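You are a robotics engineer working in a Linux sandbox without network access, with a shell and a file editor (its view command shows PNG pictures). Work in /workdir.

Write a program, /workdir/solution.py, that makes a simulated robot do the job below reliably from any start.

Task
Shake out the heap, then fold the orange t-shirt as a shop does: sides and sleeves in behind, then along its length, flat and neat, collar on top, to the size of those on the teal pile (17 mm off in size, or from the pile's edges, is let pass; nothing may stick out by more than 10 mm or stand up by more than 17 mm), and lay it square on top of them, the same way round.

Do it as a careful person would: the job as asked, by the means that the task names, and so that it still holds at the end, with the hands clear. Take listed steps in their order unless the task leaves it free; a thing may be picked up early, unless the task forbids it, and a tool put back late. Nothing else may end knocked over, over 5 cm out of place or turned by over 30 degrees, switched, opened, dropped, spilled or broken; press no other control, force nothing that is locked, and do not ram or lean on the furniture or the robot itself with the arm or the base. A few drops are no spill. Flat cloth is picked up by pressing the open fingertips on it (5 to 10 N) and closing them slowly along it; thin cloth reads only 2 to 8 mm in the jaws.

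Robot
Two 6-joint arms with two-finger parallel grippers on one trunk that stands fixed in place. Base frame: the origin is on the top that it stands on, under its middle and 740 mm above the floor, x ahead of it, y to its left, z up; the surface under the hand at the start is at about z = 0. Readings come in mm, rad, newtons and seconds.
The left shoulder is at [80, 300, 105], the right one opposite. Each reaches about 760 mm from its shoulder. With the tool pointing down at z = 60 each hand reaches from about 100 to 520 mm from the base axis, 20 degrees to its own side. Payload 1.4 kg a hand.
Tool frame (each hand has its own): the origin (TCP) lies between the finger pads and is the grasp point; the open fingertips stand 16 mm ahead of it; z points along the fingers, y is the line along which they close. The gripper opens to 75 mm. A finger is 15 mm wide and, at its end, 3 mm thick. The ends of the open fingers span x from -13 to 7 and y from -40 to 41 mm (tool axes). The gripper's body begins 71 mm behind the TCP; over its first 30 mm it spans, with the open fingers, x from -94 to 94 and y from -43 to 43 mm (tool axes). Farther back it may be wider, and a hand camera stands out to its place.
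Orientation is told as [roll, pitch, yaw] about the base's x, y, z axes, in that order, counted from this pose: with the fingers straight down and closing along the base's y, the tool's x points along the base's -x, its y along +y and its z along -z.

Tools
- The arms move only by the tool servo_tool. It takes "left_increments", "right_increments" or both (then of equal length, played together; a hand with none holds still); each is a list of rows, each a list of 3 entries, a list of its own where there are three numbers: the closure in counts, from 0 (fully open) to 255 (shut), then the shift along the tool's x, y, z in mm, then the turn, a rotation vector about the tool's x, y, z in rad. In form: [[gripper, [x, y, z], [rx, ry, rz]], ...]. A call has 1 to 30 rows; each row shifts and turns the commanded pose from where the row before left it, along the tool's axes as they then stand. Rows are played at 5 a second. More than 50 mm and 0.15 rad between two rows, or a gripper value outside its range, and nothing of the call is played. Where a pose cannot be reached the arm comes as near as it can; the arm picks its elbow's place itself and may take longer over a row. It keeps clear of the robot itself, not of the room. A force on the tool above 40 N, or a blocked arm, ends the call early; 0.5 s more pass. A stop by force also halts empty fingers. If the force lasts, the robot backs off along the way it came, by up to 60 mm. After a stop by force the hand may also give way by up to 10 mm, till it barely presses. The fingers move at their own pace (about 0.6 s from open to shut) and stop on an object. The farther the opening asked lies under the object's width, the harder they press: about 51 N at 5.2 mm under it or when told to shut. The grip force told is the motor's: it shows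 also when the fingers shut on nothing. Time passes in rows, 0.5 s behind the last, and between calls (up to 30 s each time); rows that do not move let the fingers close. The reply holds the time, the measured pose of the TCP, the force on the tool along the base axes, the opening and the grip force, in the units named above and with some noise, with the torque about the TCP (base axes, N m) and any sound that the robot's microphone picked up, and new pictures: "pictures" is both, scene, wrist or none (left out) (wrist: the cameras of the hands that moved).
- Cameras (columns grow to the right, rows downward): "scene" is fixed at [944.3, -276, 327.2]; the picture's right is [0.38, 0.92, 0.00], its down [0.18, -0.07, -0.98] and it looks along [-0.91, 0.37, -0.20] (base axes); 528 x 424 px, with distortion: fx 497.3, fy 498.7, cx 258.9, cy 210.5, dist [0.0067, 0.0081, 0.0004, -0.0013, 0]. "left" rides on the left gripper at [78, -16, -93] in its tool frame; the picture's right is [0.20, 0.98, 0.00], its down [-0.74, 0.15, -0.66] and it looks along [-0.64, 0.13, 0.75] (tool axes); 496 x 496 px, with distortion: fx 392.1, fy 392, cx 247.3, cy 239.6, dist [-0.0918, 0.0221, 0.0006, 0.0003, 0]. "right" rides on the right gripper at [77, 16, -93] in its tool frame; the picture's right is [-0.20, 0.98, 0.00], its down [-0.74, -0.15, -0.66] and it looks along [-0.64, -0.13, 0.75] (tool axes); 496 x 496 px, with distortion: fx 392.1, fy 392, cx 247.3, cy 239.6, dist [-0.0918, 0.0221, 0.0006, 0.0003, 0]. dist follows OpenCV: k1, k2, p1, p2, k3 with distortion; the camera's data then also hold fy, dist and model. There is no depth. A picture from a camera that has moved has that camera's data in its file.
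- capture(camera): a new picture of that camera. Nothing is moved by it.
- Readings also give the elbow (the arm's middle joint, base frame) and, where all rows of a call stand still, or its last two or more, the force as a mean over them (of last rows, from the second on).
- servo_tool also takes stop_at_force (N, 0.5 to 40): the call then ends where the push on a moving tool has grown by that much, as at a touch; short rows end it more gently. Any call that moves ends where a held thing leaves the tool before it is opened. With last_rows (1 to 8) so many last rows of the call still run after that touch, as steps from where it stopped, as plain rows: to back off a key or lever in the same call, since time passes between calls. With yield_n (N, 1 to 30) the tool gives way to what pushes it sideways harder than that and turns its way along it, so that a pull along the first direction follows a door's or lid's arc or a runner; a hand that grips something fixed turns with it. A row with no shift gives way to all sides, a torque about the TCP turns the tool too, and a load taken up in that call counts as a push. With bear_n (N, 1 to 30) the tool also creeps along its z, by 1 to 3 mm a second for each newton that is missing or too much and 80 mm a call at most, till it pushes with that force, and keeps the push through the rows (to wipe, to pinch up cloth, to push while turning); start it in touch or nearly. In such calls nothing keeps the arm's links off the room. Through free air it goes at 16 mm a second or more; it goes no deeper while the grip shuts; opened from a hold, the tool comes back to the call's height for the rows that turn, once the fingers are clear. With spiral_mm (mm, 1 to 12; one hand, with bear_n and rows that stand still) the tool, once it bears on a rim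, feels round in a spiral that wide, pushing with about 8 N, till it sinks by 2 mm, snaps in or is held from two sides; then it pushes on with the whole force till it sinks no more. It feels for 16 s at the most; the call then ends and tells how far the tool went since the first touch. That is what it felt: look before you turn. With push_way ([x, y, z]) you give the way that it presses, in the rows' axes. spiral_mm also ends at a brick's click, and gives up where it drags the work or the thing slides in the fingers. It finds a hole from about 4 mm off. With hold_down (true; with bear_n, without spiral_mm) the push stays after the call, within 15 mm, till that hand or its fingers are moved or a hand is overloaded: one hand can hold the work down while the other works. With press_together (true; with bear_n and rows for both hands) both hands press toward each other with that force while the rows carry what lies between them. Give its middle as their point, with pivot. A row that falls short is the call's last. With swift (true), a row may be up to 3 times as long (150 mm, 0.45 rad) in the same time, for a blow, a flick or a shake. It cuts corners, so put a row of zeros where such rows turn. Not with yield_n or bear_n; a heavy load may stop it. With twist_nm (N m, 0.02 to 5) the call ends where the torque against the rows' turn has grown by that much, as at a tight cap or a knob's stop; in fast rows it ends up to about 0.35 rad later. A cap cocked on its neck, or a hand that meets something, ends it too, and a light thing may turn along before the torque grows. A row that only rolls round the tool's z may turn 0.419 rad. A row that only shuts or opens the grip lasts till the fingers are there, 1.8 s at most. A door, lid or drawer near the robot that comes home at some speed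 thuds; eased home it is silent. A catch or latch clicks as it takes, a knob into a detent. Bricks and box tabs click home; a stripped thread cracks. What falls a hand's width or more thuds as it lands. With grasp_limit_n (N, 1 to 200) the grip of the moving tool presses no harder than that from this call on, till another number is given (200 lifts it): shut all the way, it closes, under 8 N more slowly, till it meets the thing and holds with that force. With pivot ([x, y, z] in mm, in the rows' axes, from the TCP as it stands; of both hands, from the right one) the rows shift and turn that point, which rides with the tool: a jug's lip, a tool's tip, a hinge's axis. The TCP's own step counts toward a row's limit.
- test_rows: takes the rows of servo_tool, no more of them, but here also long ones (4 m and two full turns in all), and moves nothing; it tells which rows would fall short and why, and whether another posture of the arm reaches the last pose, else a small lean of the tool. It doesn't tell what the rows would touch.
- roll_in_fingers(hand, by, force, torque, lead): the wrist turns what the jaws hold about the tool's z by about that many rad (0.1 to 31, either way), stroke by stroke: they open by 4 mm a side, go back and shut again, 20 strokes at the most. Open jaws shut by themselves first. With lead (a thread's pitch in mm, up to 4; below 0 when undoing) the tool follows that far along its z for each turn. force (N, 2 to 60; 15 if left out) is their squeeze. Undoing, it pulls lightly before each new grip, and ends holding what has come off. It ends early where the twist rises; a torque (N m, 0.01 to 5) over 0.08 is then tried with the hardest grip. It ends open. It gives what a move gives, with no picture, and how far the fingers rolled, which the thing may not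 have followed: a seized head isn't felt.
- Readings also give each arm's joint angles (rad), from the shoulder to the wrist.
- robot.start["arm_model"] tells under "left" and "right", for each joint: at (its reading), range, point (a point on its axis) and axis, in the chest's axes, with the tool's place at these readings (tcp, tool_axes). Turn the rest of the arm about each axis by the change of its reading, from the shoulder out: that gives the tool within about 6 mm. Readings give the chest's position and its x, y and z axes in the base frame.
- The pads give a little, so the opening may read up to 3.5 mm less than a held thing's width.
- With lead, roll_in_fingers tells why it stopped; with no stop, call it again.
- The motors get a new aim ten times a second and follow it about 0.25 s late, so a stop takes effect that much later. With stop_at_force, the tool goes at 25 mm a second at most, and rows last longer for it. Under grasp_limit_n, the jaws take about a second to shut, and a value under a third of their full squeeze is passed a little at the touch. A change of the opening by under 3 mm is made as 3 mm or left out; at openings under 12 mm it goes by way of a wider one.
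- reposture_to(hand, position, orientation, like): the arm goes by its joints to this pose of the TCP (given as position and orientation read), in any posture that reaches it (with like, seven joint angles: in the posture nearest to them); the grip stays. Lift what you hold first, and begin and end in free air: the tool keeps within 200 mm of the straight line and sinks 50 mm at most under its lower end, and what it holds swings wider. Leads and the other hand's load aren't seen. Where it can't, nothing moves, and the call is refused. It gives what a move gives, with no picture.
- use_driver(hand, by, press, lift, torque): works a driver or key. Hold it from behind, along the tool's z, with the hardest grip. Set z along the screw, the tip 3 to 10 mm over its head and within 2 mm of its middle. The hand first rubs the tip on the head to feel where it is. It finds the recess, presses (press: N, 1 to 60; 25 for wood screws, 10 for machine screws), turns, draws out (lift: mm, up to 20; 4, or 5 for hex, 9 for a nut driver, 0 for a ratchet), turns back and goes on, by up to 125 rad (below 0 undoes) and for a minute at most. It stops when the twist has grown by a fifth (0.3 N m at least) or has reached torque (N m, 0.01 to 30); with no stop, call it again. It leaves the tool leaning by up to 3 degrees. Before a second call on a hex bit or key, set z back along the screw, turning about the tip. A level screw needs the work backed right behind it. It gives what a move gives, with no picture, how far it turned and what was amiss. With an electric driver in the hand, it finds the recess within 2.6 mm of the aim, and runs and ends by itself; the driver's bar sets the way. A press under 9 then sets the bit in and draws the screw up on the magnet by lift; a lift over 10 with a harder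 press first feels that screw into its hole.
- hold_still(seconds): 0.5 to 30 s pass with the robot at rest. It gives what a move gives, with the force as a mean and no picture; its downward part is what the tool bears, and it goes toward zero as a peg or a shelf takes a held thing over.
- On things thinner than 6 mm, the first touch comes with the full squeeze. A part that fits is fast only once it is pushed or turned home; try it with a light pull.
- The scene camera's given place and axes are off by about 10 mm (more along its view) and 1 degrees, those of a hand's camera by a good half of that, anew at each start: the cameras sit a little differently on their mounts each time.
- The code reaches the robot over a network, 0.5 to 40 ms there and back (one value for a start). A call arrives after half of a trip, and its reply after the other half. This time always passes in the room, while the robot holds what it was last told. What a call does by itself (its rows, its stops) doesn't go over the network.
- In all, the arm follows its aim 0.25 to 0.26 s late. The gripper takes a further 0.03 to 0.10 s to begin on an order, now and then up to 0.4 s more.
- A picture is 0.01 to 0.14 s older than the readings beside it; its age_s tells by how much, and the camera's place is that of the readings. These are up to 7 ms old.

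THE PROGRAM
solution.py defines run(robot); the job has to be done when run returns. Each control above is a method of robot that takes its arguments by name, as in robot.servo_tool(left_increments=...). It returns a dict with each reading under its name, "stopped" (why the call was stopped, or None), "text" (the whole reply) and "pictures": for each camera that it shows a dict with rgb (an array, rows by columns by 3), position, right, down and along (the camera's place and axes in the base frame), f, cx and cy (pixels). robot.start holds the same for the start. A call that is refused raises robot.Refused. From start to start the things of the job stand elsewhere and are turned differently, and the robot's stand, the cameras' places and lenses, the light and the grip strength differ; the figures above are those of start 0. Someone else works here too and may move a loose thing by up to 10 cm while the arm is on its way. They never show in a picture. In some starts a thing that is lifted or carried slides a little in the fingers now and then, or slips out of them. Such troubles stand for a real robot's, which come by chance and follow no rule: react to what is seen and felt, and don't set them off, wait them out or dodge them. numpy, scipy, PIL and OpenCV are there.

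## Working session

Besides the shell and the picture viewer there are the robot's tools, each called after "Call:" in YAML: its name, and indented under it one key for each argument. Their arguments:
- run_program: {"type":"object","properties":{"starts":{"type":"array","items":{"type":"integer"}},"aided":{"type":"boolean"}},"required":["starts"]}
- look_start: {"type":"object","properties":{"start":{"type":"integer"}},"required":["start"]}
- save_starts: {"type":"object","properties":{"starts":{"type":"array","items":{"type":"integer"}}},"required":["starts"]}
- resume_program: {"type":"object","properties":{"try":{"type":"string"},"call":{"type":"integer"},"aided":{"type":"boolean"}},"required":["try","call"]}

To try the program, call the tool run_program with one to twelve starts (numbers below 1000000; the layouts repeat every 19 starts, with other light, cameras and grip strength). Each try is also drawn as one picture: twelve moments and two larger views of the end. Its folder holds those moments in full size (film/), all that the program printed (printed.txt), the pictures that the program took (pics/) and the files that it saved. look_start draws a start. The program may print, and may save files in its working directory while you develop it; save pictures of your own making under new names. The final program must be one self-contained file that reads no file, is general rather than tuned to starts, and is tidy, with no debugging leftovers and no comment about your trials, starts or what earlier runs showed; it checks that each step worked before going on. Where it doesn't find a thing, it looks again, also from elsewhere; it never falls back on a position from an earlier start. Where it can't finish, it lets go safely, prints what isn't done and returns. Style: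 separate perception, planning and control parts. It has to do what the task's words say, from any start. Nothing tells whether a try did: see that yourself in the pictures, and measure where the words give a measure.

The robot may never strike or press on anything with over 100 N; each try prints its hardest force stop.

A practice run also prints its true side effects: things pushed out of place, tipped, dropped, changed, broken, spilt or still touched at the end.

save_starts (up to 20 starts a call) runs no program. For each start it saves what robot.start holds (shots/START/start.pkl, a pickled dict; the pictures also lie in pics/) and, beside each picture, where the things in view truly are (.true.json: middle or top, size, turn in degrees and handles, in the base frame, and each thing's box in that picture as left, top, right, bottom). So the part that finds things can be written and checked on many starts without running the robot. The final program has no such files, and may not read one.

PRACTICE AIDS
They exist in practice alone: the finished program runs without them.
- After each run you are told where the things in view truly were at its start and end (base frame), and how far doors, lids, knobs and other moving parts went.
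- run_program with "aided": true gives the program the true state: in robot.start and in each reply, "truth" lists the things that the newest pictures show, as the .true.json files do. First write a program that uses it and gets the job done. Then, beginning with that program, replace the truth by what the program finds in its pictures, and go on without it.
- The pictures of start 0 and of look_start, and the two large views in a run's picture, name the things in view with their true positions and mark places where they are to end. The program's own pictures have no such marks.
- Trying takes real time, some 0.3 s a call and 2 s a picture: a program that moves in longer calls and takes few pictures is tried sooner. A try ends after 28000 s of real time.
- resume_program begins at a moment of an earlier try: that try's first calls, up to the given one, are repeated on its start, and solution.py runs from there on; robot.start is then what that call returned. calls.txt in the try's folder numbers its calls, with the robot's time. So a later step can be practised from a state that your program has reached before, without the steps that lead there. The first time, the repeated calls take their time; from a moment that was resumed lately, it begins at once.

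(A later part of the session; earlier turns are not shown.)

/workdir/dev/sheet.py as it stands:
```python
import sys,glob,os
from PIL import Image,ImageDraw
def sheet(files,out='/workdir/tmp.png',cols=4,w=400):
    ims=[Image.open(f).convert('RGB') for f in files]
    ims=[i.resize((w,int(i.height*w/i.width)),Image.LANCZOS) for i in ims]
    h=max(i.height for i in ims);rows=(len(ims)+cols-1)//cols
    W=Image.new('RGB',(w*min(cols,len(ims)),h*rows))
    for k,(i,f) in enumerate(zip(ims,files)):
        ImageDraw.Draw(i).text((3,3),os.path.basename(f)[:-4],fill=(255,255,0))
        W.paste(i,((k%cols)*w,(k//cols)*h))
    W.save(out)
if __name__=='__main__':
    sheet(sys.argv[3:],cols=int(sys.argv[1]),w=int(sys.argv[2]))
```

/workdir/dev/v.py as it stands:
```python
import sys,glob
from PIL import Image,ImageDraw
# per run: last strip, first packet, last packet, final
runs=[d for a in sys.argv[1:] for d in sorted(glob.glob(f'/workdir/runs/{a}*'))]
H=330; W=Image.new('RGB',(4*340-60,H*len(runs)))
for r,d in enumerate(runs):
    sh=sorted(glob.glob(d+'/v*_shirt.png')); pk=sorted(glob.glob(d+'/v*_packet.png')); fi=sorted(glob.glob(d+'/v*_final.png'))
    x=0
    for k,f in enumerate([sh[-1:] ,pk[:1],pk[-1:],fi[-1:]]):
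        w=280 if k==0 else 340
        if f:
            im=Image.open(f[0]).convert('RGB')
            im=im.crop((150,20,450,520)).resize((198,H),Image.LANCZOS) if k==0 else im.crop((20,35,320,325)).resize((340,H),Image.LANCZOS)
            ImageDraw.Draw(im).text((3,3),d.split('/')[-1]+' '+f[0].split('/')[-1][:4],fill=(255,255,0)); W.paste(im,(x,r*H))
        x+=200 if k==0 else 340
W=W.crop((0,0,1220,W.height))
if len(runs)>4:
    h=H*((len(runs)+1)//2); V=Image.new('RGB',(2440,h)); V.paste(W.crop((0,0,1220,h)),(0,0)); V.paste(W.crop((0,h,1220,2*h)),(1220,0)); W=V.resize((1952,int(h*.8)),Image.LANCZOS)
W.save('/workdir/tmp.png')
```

View /workdir/tmp.png

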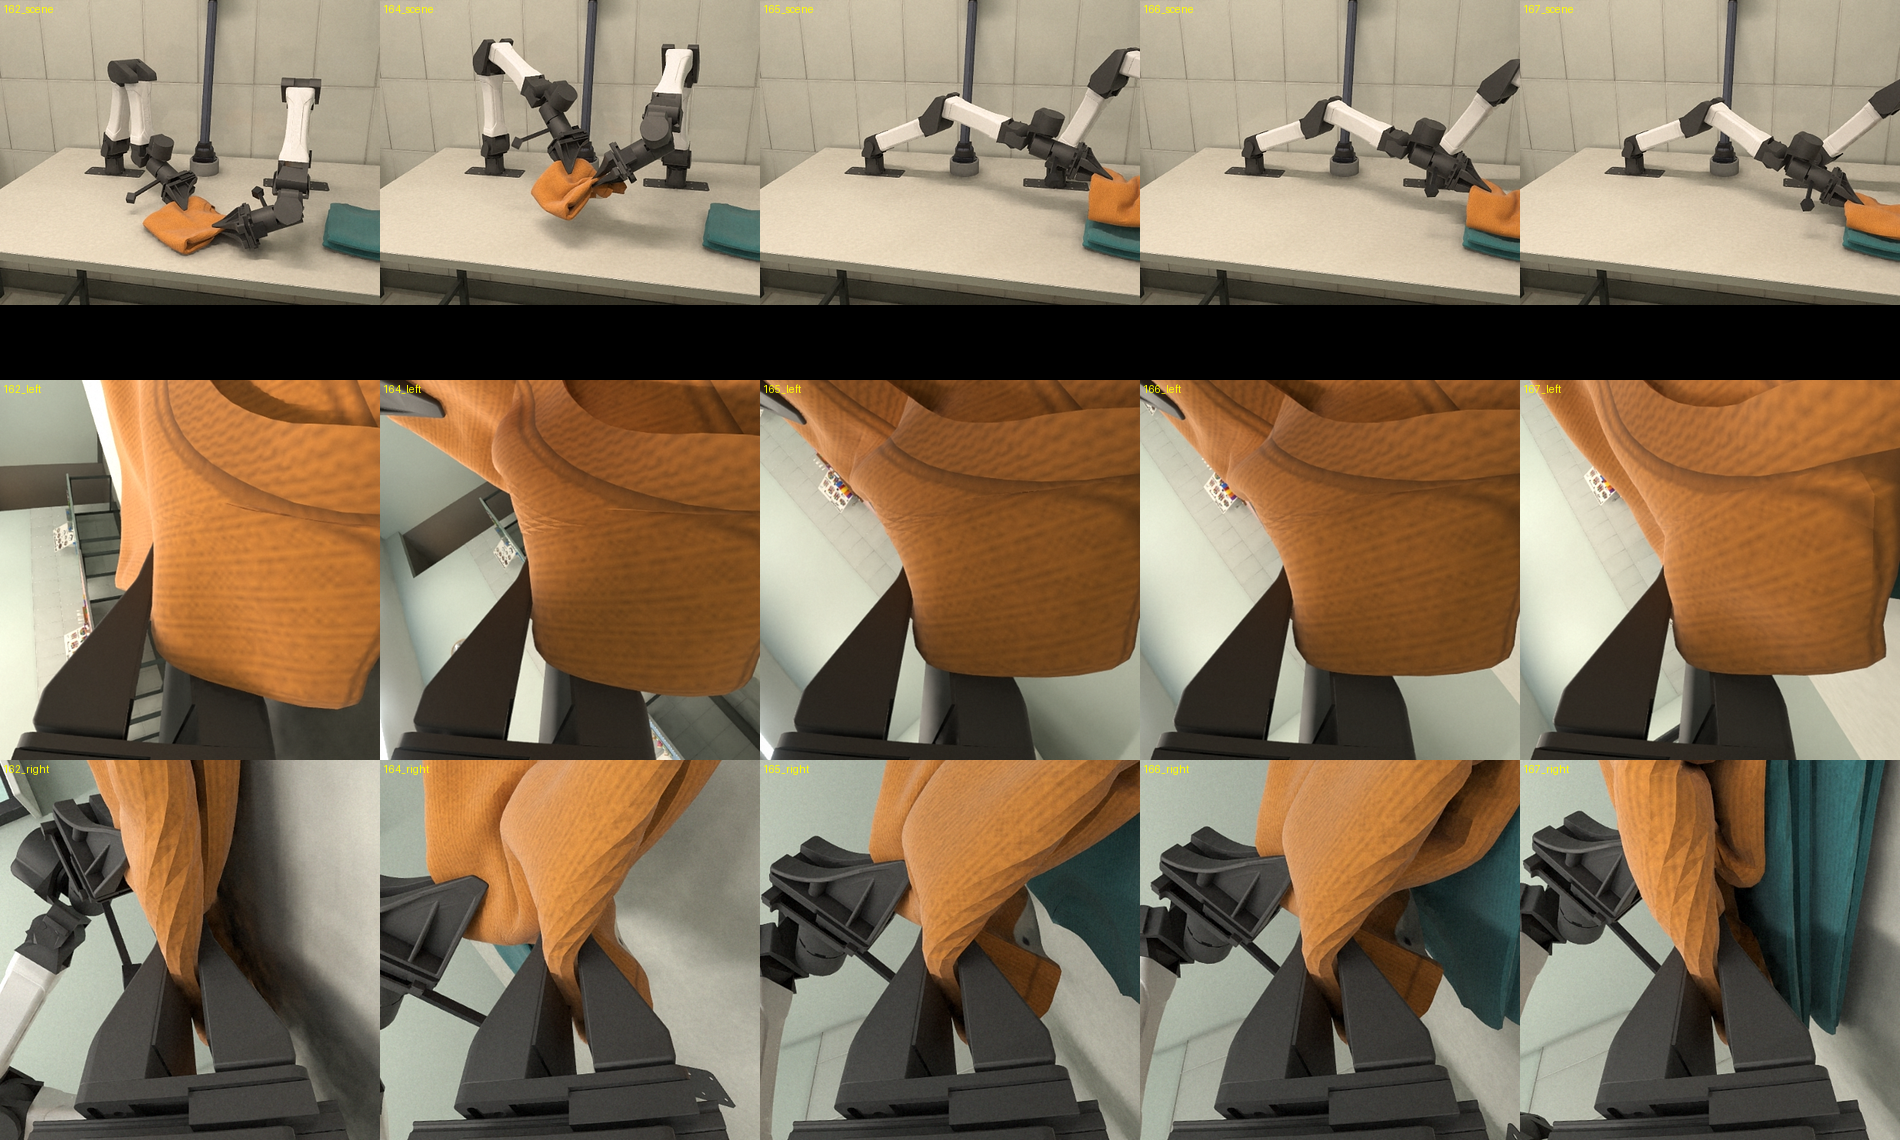

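```bash
cd /workdir; for r in 37 56 22 35 7; do echo == $r; grep -E "nip|move<fold_in_half|slip_out<fold_in" runs/049_start$r/log.txt | grep -v "descend" | cut -c1-170 | head -22; done; python3 dev/v.py 049_start37 049_start56 049_start22 049_start35
```

```text
== 37
  [76] move<nip<fold_in_half        t=251.5 real=1157 l aim[ 183.9 -224.7    5.8] off[-0.6 -2.6  8.8] z[-24 -63 -73] F[-0.2  0.7  2.4] e=1.63 w=35.9 
  [76] move<nip<fold_in_half        t=251.5 real=1157 r aim[ 256.9 -370.     8.6] off[ 2.5 -0.8  3. ] z[-18  45 -88] F[ 0.1 -0.7  3.6] e=1.94 w=35.9 
  [77] move<nip<fold_in_half        t=253.5 real=1171 l aim[ 186.1 -227.3    1.9] off[-0.9 -1.8  6.1] z[-27 -63 -73] F[-1.3  1.4  1.5] e=1.61 w=2.7 
  [77] move<nip<fold_in_half        t=253.5 real=1171 r aim[ 255.1 -365.3    7.5] off[-0.1 -0.3 -1.1] z[-19  44 -88] F[ 0.3 -0.6  0.2] e=1.98 w=0.0 
  [78] move<glide<nip               t=254.8 real=1180 l aim[ 184.5 -227.6   24. ] off[ 0.5  0.7 -7.5] z[-15 -67 -73] F[ 0.7 -1.8 -0.3] e=1.71 w=2.7 
  [78] move<glide<nip               t=254.8 real=1180 r aim[ 255.8 -369.2   24. ] off[-0.9  0.3  0.4] z[-23  51 -83] F[-0.7  1.   0.3] e=1.87 w=0.0 
R   nip 78 True [2.7, 0.0]
  [79] move<slip_out<fold_in_half   t=258.1 real=1192 l aim[ 166.3 -192.5  107.5] off[ -0.5   0.2 -10.4] z[ 22 -50 -84] F[-0.3 -0.2 -0.8] e=1.46 w=26.0 
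  [79] move<slip_out<fold_in_half   t=258.1 real=1192 r aim[ 273.9 -404.   107.2] off[ 2.3  0.  -3.1] z[ 20  50 -84] F[1.2 0.2 0.9] e=1.79 w=25.4 
  [90] move<nip<fold_in_half        t=310.0 real=1363 l aim[ 184.1 -227.6    5.8] off[ 1.  -3.9  9.9] z[-26 -63 -73] F[-1.1 -0.4  1.6] e=1.60 w=35.7 
  [90] move<nip<fold_in_half        t=310.0 real=1363 r aim[ 251.1 -365.1    8.6] off[2.4 1.2 3.7] z[-17  44 -88] F[0.1 1.  1.2] e=1.98 w=35.7 
  [91] move<nip<fold_in_half        t=311.9 real=1374 l aim[ 186.3 -230.2    1.9] off[ 0.5 -2.3  7.6] z[-29 -63 -72] F[-1.5  2.7  0.9] e=1.59 w=1.9 
  [91] move<nip<fold_in_half        t=311.9 real=1374 r aim[ 249.3 -360.4    7.6] off[ 0.7 -0.3 -0.1] z[-18  45 -88] F[ 2.  -0.9 -0.3] e=2.01 w=1.9 
  [92] move<glide<nip               t=313.3 real=1383 l aim[ 184.7 -230.5   24. ] off[-0.   1.2 -7.6] z[-17 -67 -72] F[ 0.9 -2.3 -0.9] e=1.71 w=1.9 
  [92] move<glide<nip               t=313.3 real=1383 r aim[ 250.  -364.3   24. ] off[ 0.5  0.7 -0.1] z[-22  51 -83] F[-0.9  1.2 -0.5] e=1.90 w=1.9 
R   nip 92 True [1.9, 1.9]
  [94] move<fold_in_half<run        t=321.8 real=1429 l aim[522.2 -58.5  26. ] off[-0.7 -0.6  3.1] z[ 41 -81 -41] F[-1.1  0.8  1.3] e=1.72 w=1.7 
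  [94] move<fold_in_half<run        t=321.8 real=1429 r aim[ 587.2 -192.2   26.5] off[0.9 1.  4.3] z[  1  80 -61] F[0.9 0.4 0.3] e=0.64 w=1.9 
  [95] move<slip_out<fold_in_half   t=325.0 real=1440 l aim[501.9 -18.7 113.9] off[-3.  -0.7 -8.8] z[ 42 -81 -42] F[-0.7  0.2 -1.2] e=1.83 w=26.0 
  [95] move<slip_out<fold_in_half   t=325.0 real=1440 r aim[ 607.4 -232.   113.7] off[  1.3   2.2 -10.6] z[ 18  98 -10] F[ 2.4 -0.9 -1.9] e=0.71 w=25.8 
== 56
  [91] move<nip<fold_in_half        t=313.9 real=1314 l aim[292.9 -36.2   7. ] off[ 1.8 -6.3 13.8] z[ 17 -48 -86] F[-1.5  1.4  1.8] e=2.22 w=35.9 
  [91] move<nip<fold_in_half        t=313.9 real=1314 r aim[ 251.2 -189.9    7.8] off[-0.3  0.   1.4] z[ 31  25 -92] F[-0.9 -0.2  3.2] e=2.76 w=35.9 
  [92] move<nip<fold_in_half        t=315.9 real=1328 l aim[289.7 -39.6   4.2] off[ 1.7 -0.1  4.2] z[ 15 -44 -88] F[-0.1  1.3  1.5] e=2.21 w=0.0 
  [92] move<nip<fold_in_half        t=315.9 real=1328 r aim[ 250.9 -185.4    5.8] off[4.4 0.6 3.5] z[ 33  27 -90] F[-0.5 -1.   1.6] e=2.77 w=3.4 
  [93] move<glide<nip               t=317.2 real=1337 l aim[294.4 -38.5  24. ] off[-0.5 -1.5 -2.8] z[ 23 -57 -79] F[ 0.7 -0.7 -0.5] e=2.38 w=0.0 
  [93] move<glide<nip               t=317.2 real=1337 r aim[ 253.2 -188.6   24. ] off[-0.2 -0.9 -1.6] z[ 27  28 -92] F[-0.8 -1.  -1.7] e=2.69 w=3.4 
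R   nip 93 True [0.0, 3.4]
  [94] move<slip_out<fold_in_half   t=320.0 real=1348 l aim[305.   -0.8 107.3] off[-3.   1.  -3.5] z[ 31 -56 -77] F[-0.1  0.  -1.5] e=2.31 w=26.0 
  [94] move<slip_out<fold_in_half   t=320.0 real=1348 r aim[ 242.5 -226.3  107.4] off[-0.7 -1.1 -4.8] z[ 19  16 -97] F[-0.1 -0.1 -1.3] e=2.31 w=26.0 
R   TEAL MOVED 94 move<slip_out<fold_in_half [1. 3.]
  [150] move<nip<fold_in_half        t=526.5 real=1662 l aim[265.5 -60.2   6.9] off[ 1.6 -9.4 14.3] z[ 11 -51 -85] F[-0.9  0.9  3.3] e=2.20 w=35.9 
  [150] move<nip<fold_in_half        t=526.5 real=1662 r aim[ 209.8 -205.6    8.5] off[1.7 0.7 1.9] z[ 32  29 -90] F[ 0.6 -0.4  0.6] e=2.71 w=35.9 
  [151] move<nip<fold_in_half        t=528.5 real=1678 l aim[262.  -63.4   4.1] off[ 0.8 -0.3  3.1] z[  9 -47 -88] F[0.1 0.8 1. ] e=2.19 w=0.0 
  [151] move<nip<fold_in_half        t=528.5 real=1678 r aim[ 210.9 -200.9    7.4] off[3.4 0.8 0.8] z[ 32  32 -89] F[-0.6 -0.6  2. ] e=2.72 w=3.6 
  [152] move<glide<nip               t=529.9 real=1687 l aim[266.7 -62.8  24. ] off[ 1.1 -0.3 -2.1] z[ 18 -59 -79] F[ 0.7 -0.8 -0.6] e=2.36 w=0.0 
  [152] move<glide<nip               t=529.9 real=1687 r aim[ 211.1 -204.6   24. ] off[ 0.7 -0.7 -2. ] z[ 31  34 -89] F[-0.9  1.   0.3] e=2.68 w=3.6 
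R   nip 152 True [0.0, 3.6]
  [153] move<slip_out<fold_in_half   t=533.7 real=1699 l aim[281.3 -26.4 107.3] off[-2.4  1.6 -6.1] z[ 27 -59 -76] F[-0.2  0.8 -0.6] e=2.31 w=25.7 
  [153] move<slip_out<fold_in_half   t=533.7 real=1699 r aim[ 196.4 -241.1  107.4] off[ 2.6 -0.1  0. ] z[ 21  44 -88] F[-0.3  0.1  0.3] e=2.31 w=25.5 
R   TEAL MOVED 153 move<slip_out<fold_in_half [0. 5.]
  [194] move<nip<fold_in_half        t=704.1 real=1993 l aim[296.9 -38.7   7. ] off[-0.9 -5.3 11.9] z[ 16 -47 -87] F[-2.3  1.   1.3] e=2.20 w=35.6 
  [194] move<nip<fold_in_half        t=704.1 real=1993 r aim[ 245.3 -188.     7.9] off[1.3 0.8 1.9] z[ 26  28 -92] F[1.1 0.7 1.2] e=2.73 w=35.6 
== 22
  [102] move<nip<fold_in_half        t=297.7 real=948 l aim[ 176.5 -228.1    6. ] off[-0.2 -2.7  8.5] z[-21 -56 -80] F[ 0.  -0.5  0. ] e=1.58 w=35.9 
  [102] move<nip<fold_in_half        t=297.7 real=948 r aim[ 208.4 -378.7    8.5] off[2.8 0.8 2.3] z[ -6  48 -88] F[ 1.4 -0.1  2. ] e=2.07 w=35.9 
  [103] move<nip<fold_in_half        t=299.7 real=961 l aim[ 177.5 -231.2    2.4] off[-0.5 -1.1  5.9] z[-26 -55 -79] F[-1.3  2.2  1. ] e=1.56 w=3.5 
  [103] move<nip<fold_in_half        t=299.7 real=961 r aim[ 208.  -373.8    7.5] off[ 0.4 -0.   1.7] z[ -7  48 -87] F[ 1.  -1.   1.8] e=2.09 w=3.8 
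  [104] move<glide<nip               t=301.0 real=972 l aim[ 176.9 -231.    24. ] off[ 1.4  0.7 -5.6] z[-11 -60 -79] F[ 0.8 -1.8  0.4] e=1.68 w=3.2 
  [104] move<glide<nip               t=301.0 real=972 r aim[ 207.4 -377.5   24. ] off[ 1.1  1.  -0.9] z[-10  55 -83] F[-0.6  0.8 -0.1] e=2.00 w=3.8 
R   nip 104 True [3.2, 3.8]
  [106] move<fold_in_half<run        t=309.4 real=1029 l aim[ 550.3 -145.3   26. ] off[-1.  -1.2  4.9] z[ 20 -89 -41] F[-0.2  0.6  0.8] e=1.01 w=3.2 
  [106] move<fold_in_half<run        t=309.4 real=1029 r aim[ 580.5 -291.7   26.5] off[-0.7 -0.6  3.4] z[ 17  78 -61] F[ 0.  -0.4  0.8] e=0.68 w=3.5 
  [107] move<slip_out<fold_in_half   t=312.6 real=1043 l aim[ 540.4 -101.7  113.9] off[ -2.1  -0.9 -11.1] z[ 21 -89 -41] F[ 0.5  0.1 -1.5] e=1.15 w=25.9 
  [107] move<slip_out<fold_in_half   t=312.6 real=1043 r aim[ 590.4 -335.2  113.6] off[0.4 2.2 1.2] z[ 36  92 -14] F[-1.8  1.9  0.6] e=0.75 w=25.9 
== 35
  [110] move<nip<fold_in_half        t=346.7 real=1312 l aim[ 165.2 -241.4    5.8] off[-2.  -2.7 10.3] z[-29 -66 -70] F[-1.  -0.1  0.3] e=1.59 w=36.0 
  [110] move<nip<fold_in_half        t=346.7 real=1312 r aim[ 234.6 -379.3    8.5] off[2.3 0.4 4.3] z[-17  46 -87] F[ 1.4 -1.6  4.5] e=1.99 w=35.9 
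  [111] move<nip<fold_in_half        t=348.6 real=1325 l aim[ 167.8 -244.1    1.8] off[-2.2 -2.5  9.6] z[-31 -66 -68] F[-0.1  1.3  0.7] e=1.58 w=2.9 
  [111] move<nip<fold_in_half        t=348.6 real=1325 r aim[ 232.7 -374.8    7.5] off[-1.1  2.1  1.3] z[-18  46 -87] F[ 1.5 -0.3  1.9] e=2.02 w=2.9 
  [112] move<glide<nip               t=349.9 real=1335 l aim[ 165.6 -244.1   24. ] off[-0.2  1.  -6.8] z[-22 -70 -68] F[ 0.9 -1.7  0.2] e=1.69 w=2.9 
  [112] move<glide<nip               t=349.9 real=1335 r aim[ 233.5 -378.4   24. ] off[ 0.  -0.1 -1.2] z[-22  52 -83] F[-1.5  1.4 -0.1] e=1.92 w=2.8 
R   nip 112 True [2.9, 2.8]
  [114] move<fold_in_half<run        t=358.7 real=1396 l aim[497.8 -66.   26. ] off[-1.5 -2.1  4.3] z[ 43 -81 -41] F[-0.6  0.2  1. ] e=1.79 w=2.8 
  [114] move<fold_in_half<run        t=358.7 real=1396 r aim[ 565.5 -200.2   26.4] off[-0.3 -0.1  4.3] z[ -2  80 -60] F[-3.3  0.4  0.6] e=0.80 w=2.6 
  [115] move<slip_out<fold_in_half   t=361.8 real=1404 l aim[476.7 -26.7 113.9] off[-2.4  0.1 -7. ] z[ 43 -80 -41] F[ 0.  -0.9 -1.9] e=1.89 w=25.9 
  [115] move<slip_out<fold_in_half   t=361.8 real=1404 r aim[ 586.6 -239.6  113.7] off[  0.3   2.  -12. ] z[ 19  97 -15] F[ 2.3 -1.2 -0.8] e=0.90 w=25.4 
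== 7
  [69] move<nip<fold_in_half        t=153.4 real=479 l aim[119.9 112.4   8.3] off[-1.  -0.8  3. ] z[-18 -32 -93] F[-0.9 -0.4  0.4] e=2.66 w=35.9 
  [69] move<nip<fold_in_half        t=153.4 real=479 r aim[103.5 -44.6   7.7] off[-0.5  1.5  2.6] z[  0  48 -87] F[0.5 0.2 0.6] e=2.66 w=35.9 
  [70] move<nip<fold_in_half        t=155.4 real=492 l aim[118.8 108.6   6.8] off[ 1.  -1.3  3. ] z[-17 -33 -93] F[ 0.3 -0.7  1.5] e=2.67 w=3.5 
  [70] move<nip<fold_in_half        t=155.4 real=492 r aim[103.7 -40.9   5.7] off[1.1 1.4 2.9] z[ -3  49 -87] F[-0.9 -1.1  1.4] e=2.66 w=3.1 
  [71] move<glide<nip               t=156.8 real=502 l aim[120.3 110.2  24. ] off[-0.2  2.  -3.2] z[-21 -33 -92] F[-0.9 -0.3 -0.6] e=2.62 w=3.5 
  [71] move<glide<nip               t=156.8 real=502 r aim[104.  -42.2  24. ] off[ 0.3 -0.3 -0.7] z[  5  56 -83] F[ 1.1  0.  -0.2] e=2.71 w=3.1 
R   nip 71 True [3.5, 3.1]
  [73] move<fold_in_half<run        t=164.6 real=569 l aim[502.2  69.1  26. ] off[ 1.8 -2.5  7.7] z[ -9 -91 -40] F[1.7 0.8 0.8] e=0.99 w=3.1 
  [73] move<fold_in_half<run        t=164.6 real=569 r aim[485.8 -83.5  26. ] off[0.2 0.8 3.3] z[ 10  91 -41] F[-0.6  0.   0.4] e=1.49 w=2.7 
  [74] move<slip_out<fold_in_half   t=167.4 real=586 l aim[507.  113.5 113.9] off[-1.7 -1.4 -5.1] z[ -7 -91 -41] F[-1.5 -0.9 -1. ] e=0.72 w=25.7 
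  [74] move<slip_out<fold_in_half   t=167.4 real=586 r aim[ 481.  -127.9  113.9] off[-0.6  2.2 -8.6] z[ 11  90 -42] F[1.4 0.  0.2] e=1.35 w=25.7 
```

View /workdir/tmp.png

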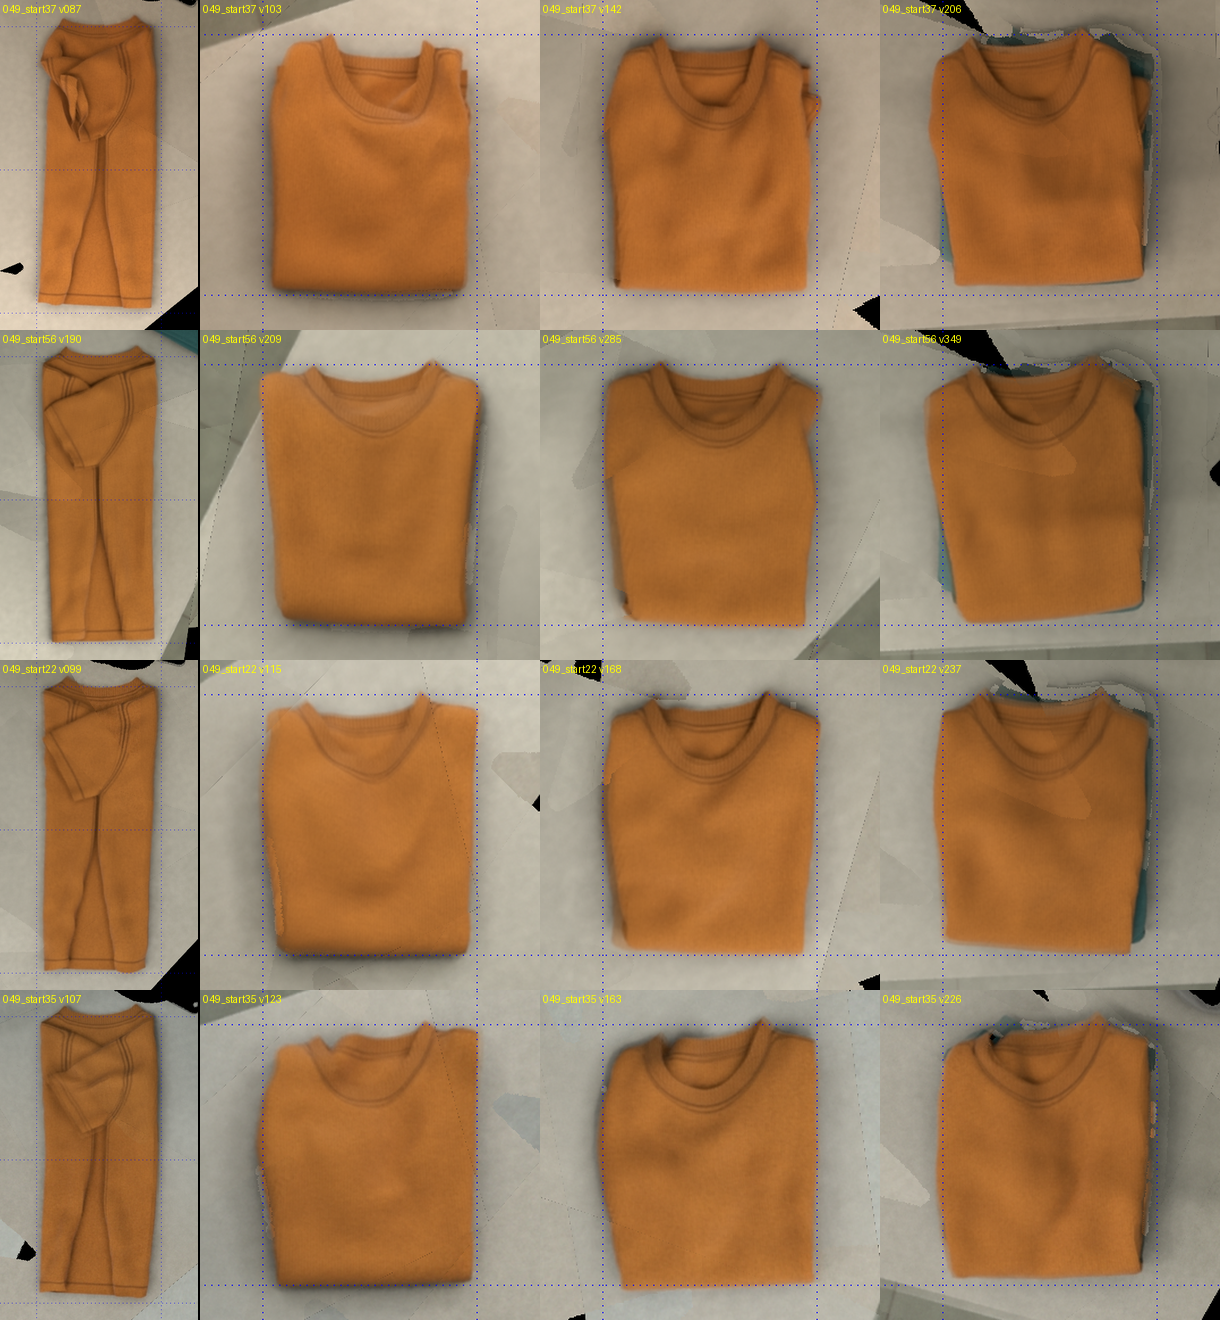

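```bash
cd /workdir; for r in 22 35 37 43 31 48; do echo == $r; grep -E "^R (pile|packet)" runs/049_start$r/log.txt | tail -2 | cut -c1-100; grep -E "lay_on_pile" runs/049_start$r/log.txt | tail -19| grep -vE "travel" | cut -c1-170 | awk 'NR<=4 || NR>10'; done
```

```text
== 22
R pile 161 (250,54,0.75) 213x176 [([2.0, 2.0], -1.1), ([-8.0, 2.0], -3.1)]
R packet 168 (473,-256,5.95) 222x184
  [171] move<scoop<lay_on_pile       t=496.4 real=1427 l aim[ 484.1 -198.3    8.7] off[ 5.8 -7.1 15.2] z[  7 -94 -33] F[ 1.7 -1.9  1.1] e=1.56 w=53.5 
  [171] move<scoop<lay_on_pile       t=496.4 real=1427 r aim[ 451.8 -304.7   19.4] off[1.7 2.6 8.4] z[ 50  80 -33] F[1.2 1.  1.3] e=1.82 w=53.7 
  [172] move<scoop<lay_on_pile       t=498.6 real=1446 l aim[ 481.7 -186.8  -20. ] off[  1.3 -10.4  24. ] z[ -7 -88 -48] F[-2.3  0.7  2.1] e=1.36 w=8.9 
  [172] move<scoop<lay_on_pile       t=498.6 real=1446 r aim[ 445.8 -312.7   -7.6] off[ 2.   7.2 15.2] z[ 58  70 -42] F[ 0.5 -0.6  4.2] e=2.02 w=8.6 
  [177] move<glide<lay_on_pile       t=511.3 real=1552 l aim[224.1  81.7 102. ] off[-0.7 -2.3  3.6] z[ 66 -15 -74] F[ 0.2  1.3 -0.3] e=2.27 w=5.7 
  [177] move<glide<lay_on_pile       t=511.3 real=1552 r aim[279.7  22.2 102. ] off[ 0.4 -1.   3.3] z[-33  65 -69] F[ 0.7 -0.4  0.5] e=1.37 w=8.1 
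  [178] move<glide<lay_on_pile       t=513.7 real=1575 l aim[210.8  97.9  57.5] off[-1.2 -3.3  2.8] z[ 87 -37 -32] F[ 1.5 -1.9  3.1] e=2.81 w=5.4 
  [178] move<glide<lay_on_pile       t=513.7 real=1575 r aim[293.1   8.3  57.7] off[-4.7  2.9  4.7] z[-48  80 -36] F[-2.   1.3  0.8] e=1.40 w=8.1 
  [179] move<slip_out<lay_on_pile    t=516.8 real=1595 l aim[171.1 117.9 123.5] off[0. 0. 0.] z[ 85 -32 -42] F[-0.2 -0.3 -0.3] e=2.45 w=25.7 FAIL None ["left hand out of 
  [179] move<slip_out<lay_on_pile    t=516.8 real=1595 r aim[317.7 -27.4 143.1] off[0. 0. 0.] z[-34  81 -47] F[ 2.2  0.  -0.6] e=1.29 w=26.2 FAIL None ["left hand out of 
R FAIL 179 move<slip_out<lay_on_pile None ["left hand out of reach, approached as far as the arm can: row 12 (row 12: the arm would meet the robot's body; short by 15.0 m
== 35
R pile 156 (220,75,1.05) 214x182 [([0.0, 2.0], -0.3), ([-12.0, -8.0], -3.3)]
R packet 163 (421,-154,5.84) 230x184
R   plan ['lay_on_pile', 'run'] 43 []
  [166] move<scoop<lay_on_pile       t=506.0 real=1681 l aim[439.3 -99.4  16.4] off[ 2.1 -1.6 12.8] z[-33 -88 -32] F[ 3.1 -1.   2.5] e=0.59 w=53.8 
  [166] move<scoop<lay_on_pile       t=506.0 real=1681 r aim[ 390.5 -202.7   21.3] off[7.4 1.6 8.5] z[ 58  75 -31] F[2.2 1.2 2.4] e=2.55 w=53.7 
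  [167] move<scoop<lay_on_pile       t=508.2 real=1698 l aim[442.5 -89.7 -11.7] off[-0.7 -4.6 19.2] z[-27 -86 -44] F[ 1.1 -2.   3.2] e=0.80 w=8.8 
  [171] move<glide<lay_on_pile       t=519.1 real=1782 r aim[260.9  51.5 139.9] off[-0.4 -1.2  2.1] z[-38  50 -78] F[-1.7 -1.2 -0.4] e=1.05 w=6.8 
  [172] move<glide<lay_on_pile       t=520.8 real=1798 l aim[185.1  94.9 102. ] off[ 0.2 -0.5  1.5] z[ 40 -23 -89] F[ 0.1 -0.1  0.5] e=2.37 w=5.7 
  [172] move<glide<lay_on_pile       t=520.8 real=1798 r aim[261.   51.5 102. ] off[ 0.7 -1.2  2.9] z[-50  52 -69] F[-1.2 -0.2 -0.1] e=1.10 w=6.8 
  [173] move<glide<lay_on_pile       t=522.8 real=1816 l aim[167.6 105.1  59. ] off[ 3.3 -4.7  4.8] z[ 34 -22 -91] F[ 0.8 -0.3  1.3] e=2.50 w=5.7 
  [173] move<glide<lay_on_pile       t=522.8 real=1816 r aim[277.9  42.5  57.9] off[-0.3  0.4  5. ] z[-60  60 -53] F[0.  0.2 0.9] e=1.11 w=6.8 
  [174] move<slip_out<lay_on_pile    t=525.6 real=1840 l aim[128.7 127.3 147.2] off[-0.3 -1.4 -3. ] z[ 21 -16 -97] F[-0.2 -0.2 -0.1] e=2.13 w=25.7 
  [174] move<slip_out<lay_on_pile    t=525.6 real=1840 r aim[311.9  13.1 146. ] off[ 0.2  1.3 -5.5] z[-42  69 -59] F[ 2.8  0.8 -0.5] e=1.11 w=26.0 
== 37
R pile 135 (215,94,0.73) 214x177 [([1.0, 1.0], -0.6), ([-9.0, 1.0], -3.6)]
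R packet 142 (441,-211,5.97) 218x176
R   plan ['lay_on_pile', 'run'] 35 ['left']
  [145] move<scoop<lay_on_pile       t=468.1 real=1719 l aim[ 450.1 -154.     9.8] off[ 6.9 -7.  17.6] z[  9 -94 -32] F[ 1.7 -3.   1.8] e=1.85 w=54.4 
  [145] move<scoop<lay_on_pile       t=468.1 real=1719 r aim[ 418.1 -262.    19.9] off[5.5 4.8 9.5] z[ 31  90 -32] F[1.3 1.9 1.6] e=1.80 w=54.4 
  [146] move<scoop<lay_on_pile       t=470.8 real=1741 l aim[ 447.4 -142.6  -18.1] off[  5.3 -10.2  27. ] z[ -7 -89 -45] F[-0.7 -0.5  2.2] e=1.68 w=8.8 
  [150] move<glide<lay_on_pile       t=481.2 real=1840 r aim[243.6  62.2 140. ] off[-0.5 -0.1  3.1] z[-48  53 -70] F[-2.  -0.6 -0.9] e=1.10 w=7.1 
  [151] move<glide<lay_on_pile       t=483.0 real=1858 l aim[190.5 122.1 102. ] off[-0.6 -0.9  1.4] z[ 75 -27 -60] F[-0.4  0.3 -1.2] e=2.49 w=8.4 
  [151] move<glide<lay_on_pile       t=483.0 real=1858 r aim[243.6  62.2 102. ] off[-0.9  0.7  3.3] z[-48  53 -70] F[ 0.2  0.1 -0.8] e=1.25 w=7.1 
  [152] move<glide<lay_on_pile       t=485.0 real=1886 l aim[177.8 137.6  59.1] off[ 1.7 -3.2  5.6] z[ 73 -23 -65] F[1.2 0.2 0.6] e=2.57 w=8.4 
  [152] move<glide<lay_on_pile       t=485.0 real=1886 r aim[257.5  46.8  57.7] off[-2.4  2.9  4.6] z[-62  69 -37] F[-0.5  1.   1. ] e=1.35 w=6.9 
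  [153] move<slip_out<lay_on_pile    t=488.0 real=1910 l aim[137.3 156.7 147.2] off[ 2.7  2.7 -4.2] z[ 72 -26 -64] F[ 0.  -0.9 -1.7] e=2.29 w=26.2 
  [153] move<slip_out<lay_on_pile    t=488.0 real=1910 r aim[287.3  13.  145.7] off[-0.5  3.5 -1.4] z[-52  73 -44] F[1.  0.4 0.2] e=1.23 w=26.2 
== 43
R pile 120 (350,368,0.05) 216x179 [([1.0, -3.0], -0.9), ([-9.0, -7.0], -2.9)]
R packet 127 (378,34,5.68) 224x184
R   plan ['lay_on_pile', 'run'] 25 ['right']
  [130] move<scoop<lay_on_pile       t=304.6 real=862 l aim[405.2  82.   19.1] off[ 1.8 -2.7  9.7] z[-17 -93 -33] F[-1.  -0.6  0.6] e=1.49 w=53.9 
  [130] move<scoop<lay_on_pile       t=304.6 real=862 r aim[338.1 -12.   13.2] off[ 6.1  7.  15.9] z[ 53  78 -32] F[ 0.4 -0.3  0.5] e=2.77 w=53.9 
  [131] move<scoop<lay_on_pile       t=306.8 real=880 l aim[406.5  91.6  -8. ] off[-1.9 -6.6 16.6] z[ -4 -90 -43] F[ 0.7 -0.3  2.4] e=1.77 w=6.6 
  [135] move<glide<lay_on_pile       t=317.2 real=993 r aim[352.7 323.2 140. ] off[ 1.8 -5.   1.4] z[ -3  78 -62] F[-0.8 -2.  -1.6] e=0.52 w=7.7 
  [136] move<glide<lay_on_pile       t=319.0 real=1011 l aim[348.5 407.7 102. ] off[ 0.  -0.1  2.7] z[ 42 -64 -65] F[ 0.2 -0.7  0.9] e=1.66 w=6.3 
  [136] move<glide<lay_on_pile       t=319.0 real=1011 r aim[352.7 323.2 102. ] off[ 1.8 -1.9  5.4] z[ -4  76 -65] F[-0.5 -0.8  1.6] e=0.55 w=7.7 
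  [137] move<glide<lay_on_pile       t=321.0 real=1032 l aim[347.5 427.7  58.1] off[-0.5 -3.7  2.8] z[ 44 -76 -49] F[-1.1 -1.9  1.3] e=1.59 w=6.3 
  [137] move<glide<lay_on_pile       t=321.0 real=1032 r aim[352.4 304.5  56.2] off[0.4 4.5 3.3] z[ -4  93 -36] F[0.6 1.  0.1] e=1.41 w=7.3 
  [138] move<slip_out<lay_on_pile    t=323.8 real=1051 l aim[328.  468.2 145.8] off[-1.6 -2.3 -2.8] z[ 53 -51 -68] F[ 1.4 -0.4  0. ] e=1.52 w=26.2 
  [138] move<slip_out<lay_on_pile    t=323.8 real=1051 r aim[354.7 259.4 144.3] off[ -0.4  -0.3 -13. ] z[ -5  93 -37] F[-0.6 -0.8 -1.9] e=1.55 w=25.5 
== 31
R pile 119 (400,513,-0.27) 215x177 [([1.0, -2.0], -1.3), ([-9.0, -6.0], -3.3)]
R packet 126 (419,5,5.57) 226x183
  [129] move<scoop<lay_on_pile       t=327.9 real=995 l aim[452.1  48.1  19.3] off[ 3.5 -7.1  9.4] z[  9 -94 -32] F[ 2.2 -1.6  1.8] e=1.87 w=54.0 
  [129] move<scoop<lay_on_pile       t=327.9 real=995 r aim[373.8 -35.2  13.2] off[ 5.8  5.7 17.7] z[ 62  72 -32] F[0.9 1.6 0.6] e=2.81 w=54.0 
  [130] move<scoop<lay_on_pile       t=330.1 real=1013 l aim[449.1  58.4  -9. ] off[ 1.9 -7.7 17. ] z[ 19 -87 -45] F[2.1 0.  4.1] e=1.96 w=8.4 
  [130] move<scoop<lay_on_pile       t=330.1 real=1013 r aim[364.3 -44.4 -15.7] off[ 9.8 10.3 26.6] z[ 47  77 -43] F[-0.1  0.3  1.6] e=2.78 w=7.6 
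  [135] move<glide<lay_on_pile       t=342.7 real=1121 l aim[391.3 503.5 102. ] off[-2.1 -1.4  2.1] z[ 57 -61 -55] F[ 0.  -0.6  0.4] e=1.27 w=7.2 
  [135] move<glide<lay_on_pile       t=342.7 real=1121 r aim[368.8 423.4 102. ] off[-0.1 -3.7  0.3] z[ 26  94 -23] F[0.3 0.5 0.1] e=0.60 w=7.2 
  [136] move<glide<lay_on_pile       t=344.8 real=1145 l aim[405.6 542.1  58.5] off[ -4.1 -11.6   7.9] z[ 58 -63 -52] F[-1.5 -4.4  0.7] e=1.10 w=7.6 
  [136] move<glide<lay_on_pile       t=344.8 real=1145 r aim[370.9 425.3  59.8] off[-2.5 -1.8  0.6] z[ 25  94 -22] F[-1.4 -2.5  0.8] e=0.59 w=7.2 
  [137] move<slip_out<lay_on_pile    t=347.6 real=1170 r aim[358.7 381.9 147.9] off[ -2.2  -2.3 -13.9] z[ 25  89 -38] F[-0.3  0.  -0.8] e=0.85 w=25.8 
  [138] move<glide<lay_on_pile       t=349.4 real=1186 l aim[418.8 576.3  58.5] off[-0.4 -7.7  6.7] z[ 61 -56 -56] F[-1.4 -2.  -0.1] e=0.92 w=7.6 
  [139] move<slip_out<lay_on_pile    t=352.6 real=1206 l aim[396.4 615.2 146.3] off[-1.3 -2.4 -2.7] z[ 73 -38 -57] F[1.7 1.5 0.3] e=0.88 w=25.8 
== 48
R pile 159 (298,388,-0.45) 215x174 [([4.0, 1.0], -1.3), ([-2.0, -7.0], -3.3)]
R packet 167 (404,-17,5.59) 214x178
R   plan ['lay_on_pile', 'run'] 34 ['right']
  [170] move<scoop<lay_on_pile       t=403.8 real=1216 l aim[435.4  22.   19.2] off[ 6.  -8.5  8. ] z[ 13 -94 -32] F[ 2.3 -2.3  2.4] e=1.94 w=53.6 
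  [170] move<scoop<lay_on_pile       t=403.8 real=1216 r aim[362.7 -50.8  15.2] off[ 7.5  7.6 15.8] z[ 26  91 -31] F[2.4 1.9 0.6] e=2.84 w=54.0 
  [171] move<scoop<lay_on_pile       t=406.0 real=1238 l aim[432.   32.6  -9.7] off[ 0.6 -9.4 15. ] z[ 22 -87 -44] F[ 0.8 -0.5  3.3] e=2.04 w=8.7 
  [175] move<glide<lay_on_pile       t=416.5 real=1347 r aim[282.1 354.9 140.1] off[1.4 0.4 4.2] z[ -5  80 -59] F[-2.1 -5.  -1.5] e=0.63 w=8.0 
  [176] move<glide<lay_on_pile       t=418.5 real=1369 l aim[311.5 416.1 102. ] off[-2.5 -2.6 -3.6] z[ 46 -67 -58] F[ 0.  -0.8 -0.3] e=1.79 w=8.4 
  [176] move<glide<lay_on_pile       t=418.5 real=1369 r aim[282.  354.8 102. ] off[ 0.4  0.  -0.5] z[ -7  76 -65] F[-1.5 -4.1 -0.8] e=0.59 w=8.0 
  [177] move<glide<lay_on_pile       t=420.5 real=1391 l aim[321.9 435.9  62.4] off[-6.9 -7.1 -1.1] z[ 44 -73 -53] F[-0.8 -3.  -0.1] e=1.73 w=8.4 
  [177] move<glide<lay_on_pile       t=420.5 real=1391 r aim[273.4 336.6  60.4] off[ 1.4  4.7 -0.4] z[ -5  89 -46] F[1.1 3.4 0. ] e=1.39 w=8.0 
  [178] move<slip_out<lay_on_pile    t=423.3 real=1406 l aim[306.8 478.2 150.2] off[-1.8 -3.5 -5.1] z[ 60 -47 -64] F[ 0.4  0.5 -0.4] e=1.64 w=25.5 
  [178] move<slip_out<lay_on_pile    t=423.3 real=1406 r aim[270.8 291.6 148.5] off[ -0.7  -0.8 -13.4] z[  2  94 -35] F[0.7 1.1 0.8] e=1.71 w=25.8 
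```

```bash
cd /workdir; P=runs/049_start22/pics; N=($(ls $P | grep scene.png | tail -10 | cut -c1-3)); F=""; for c in scene left right; do for k in 1 3 6 8 9; do F="$F $P/${N[$k]}_$c.png"; done; done; python3 dev/sheet.py 5 380 $F
```

```text
(no output)
```

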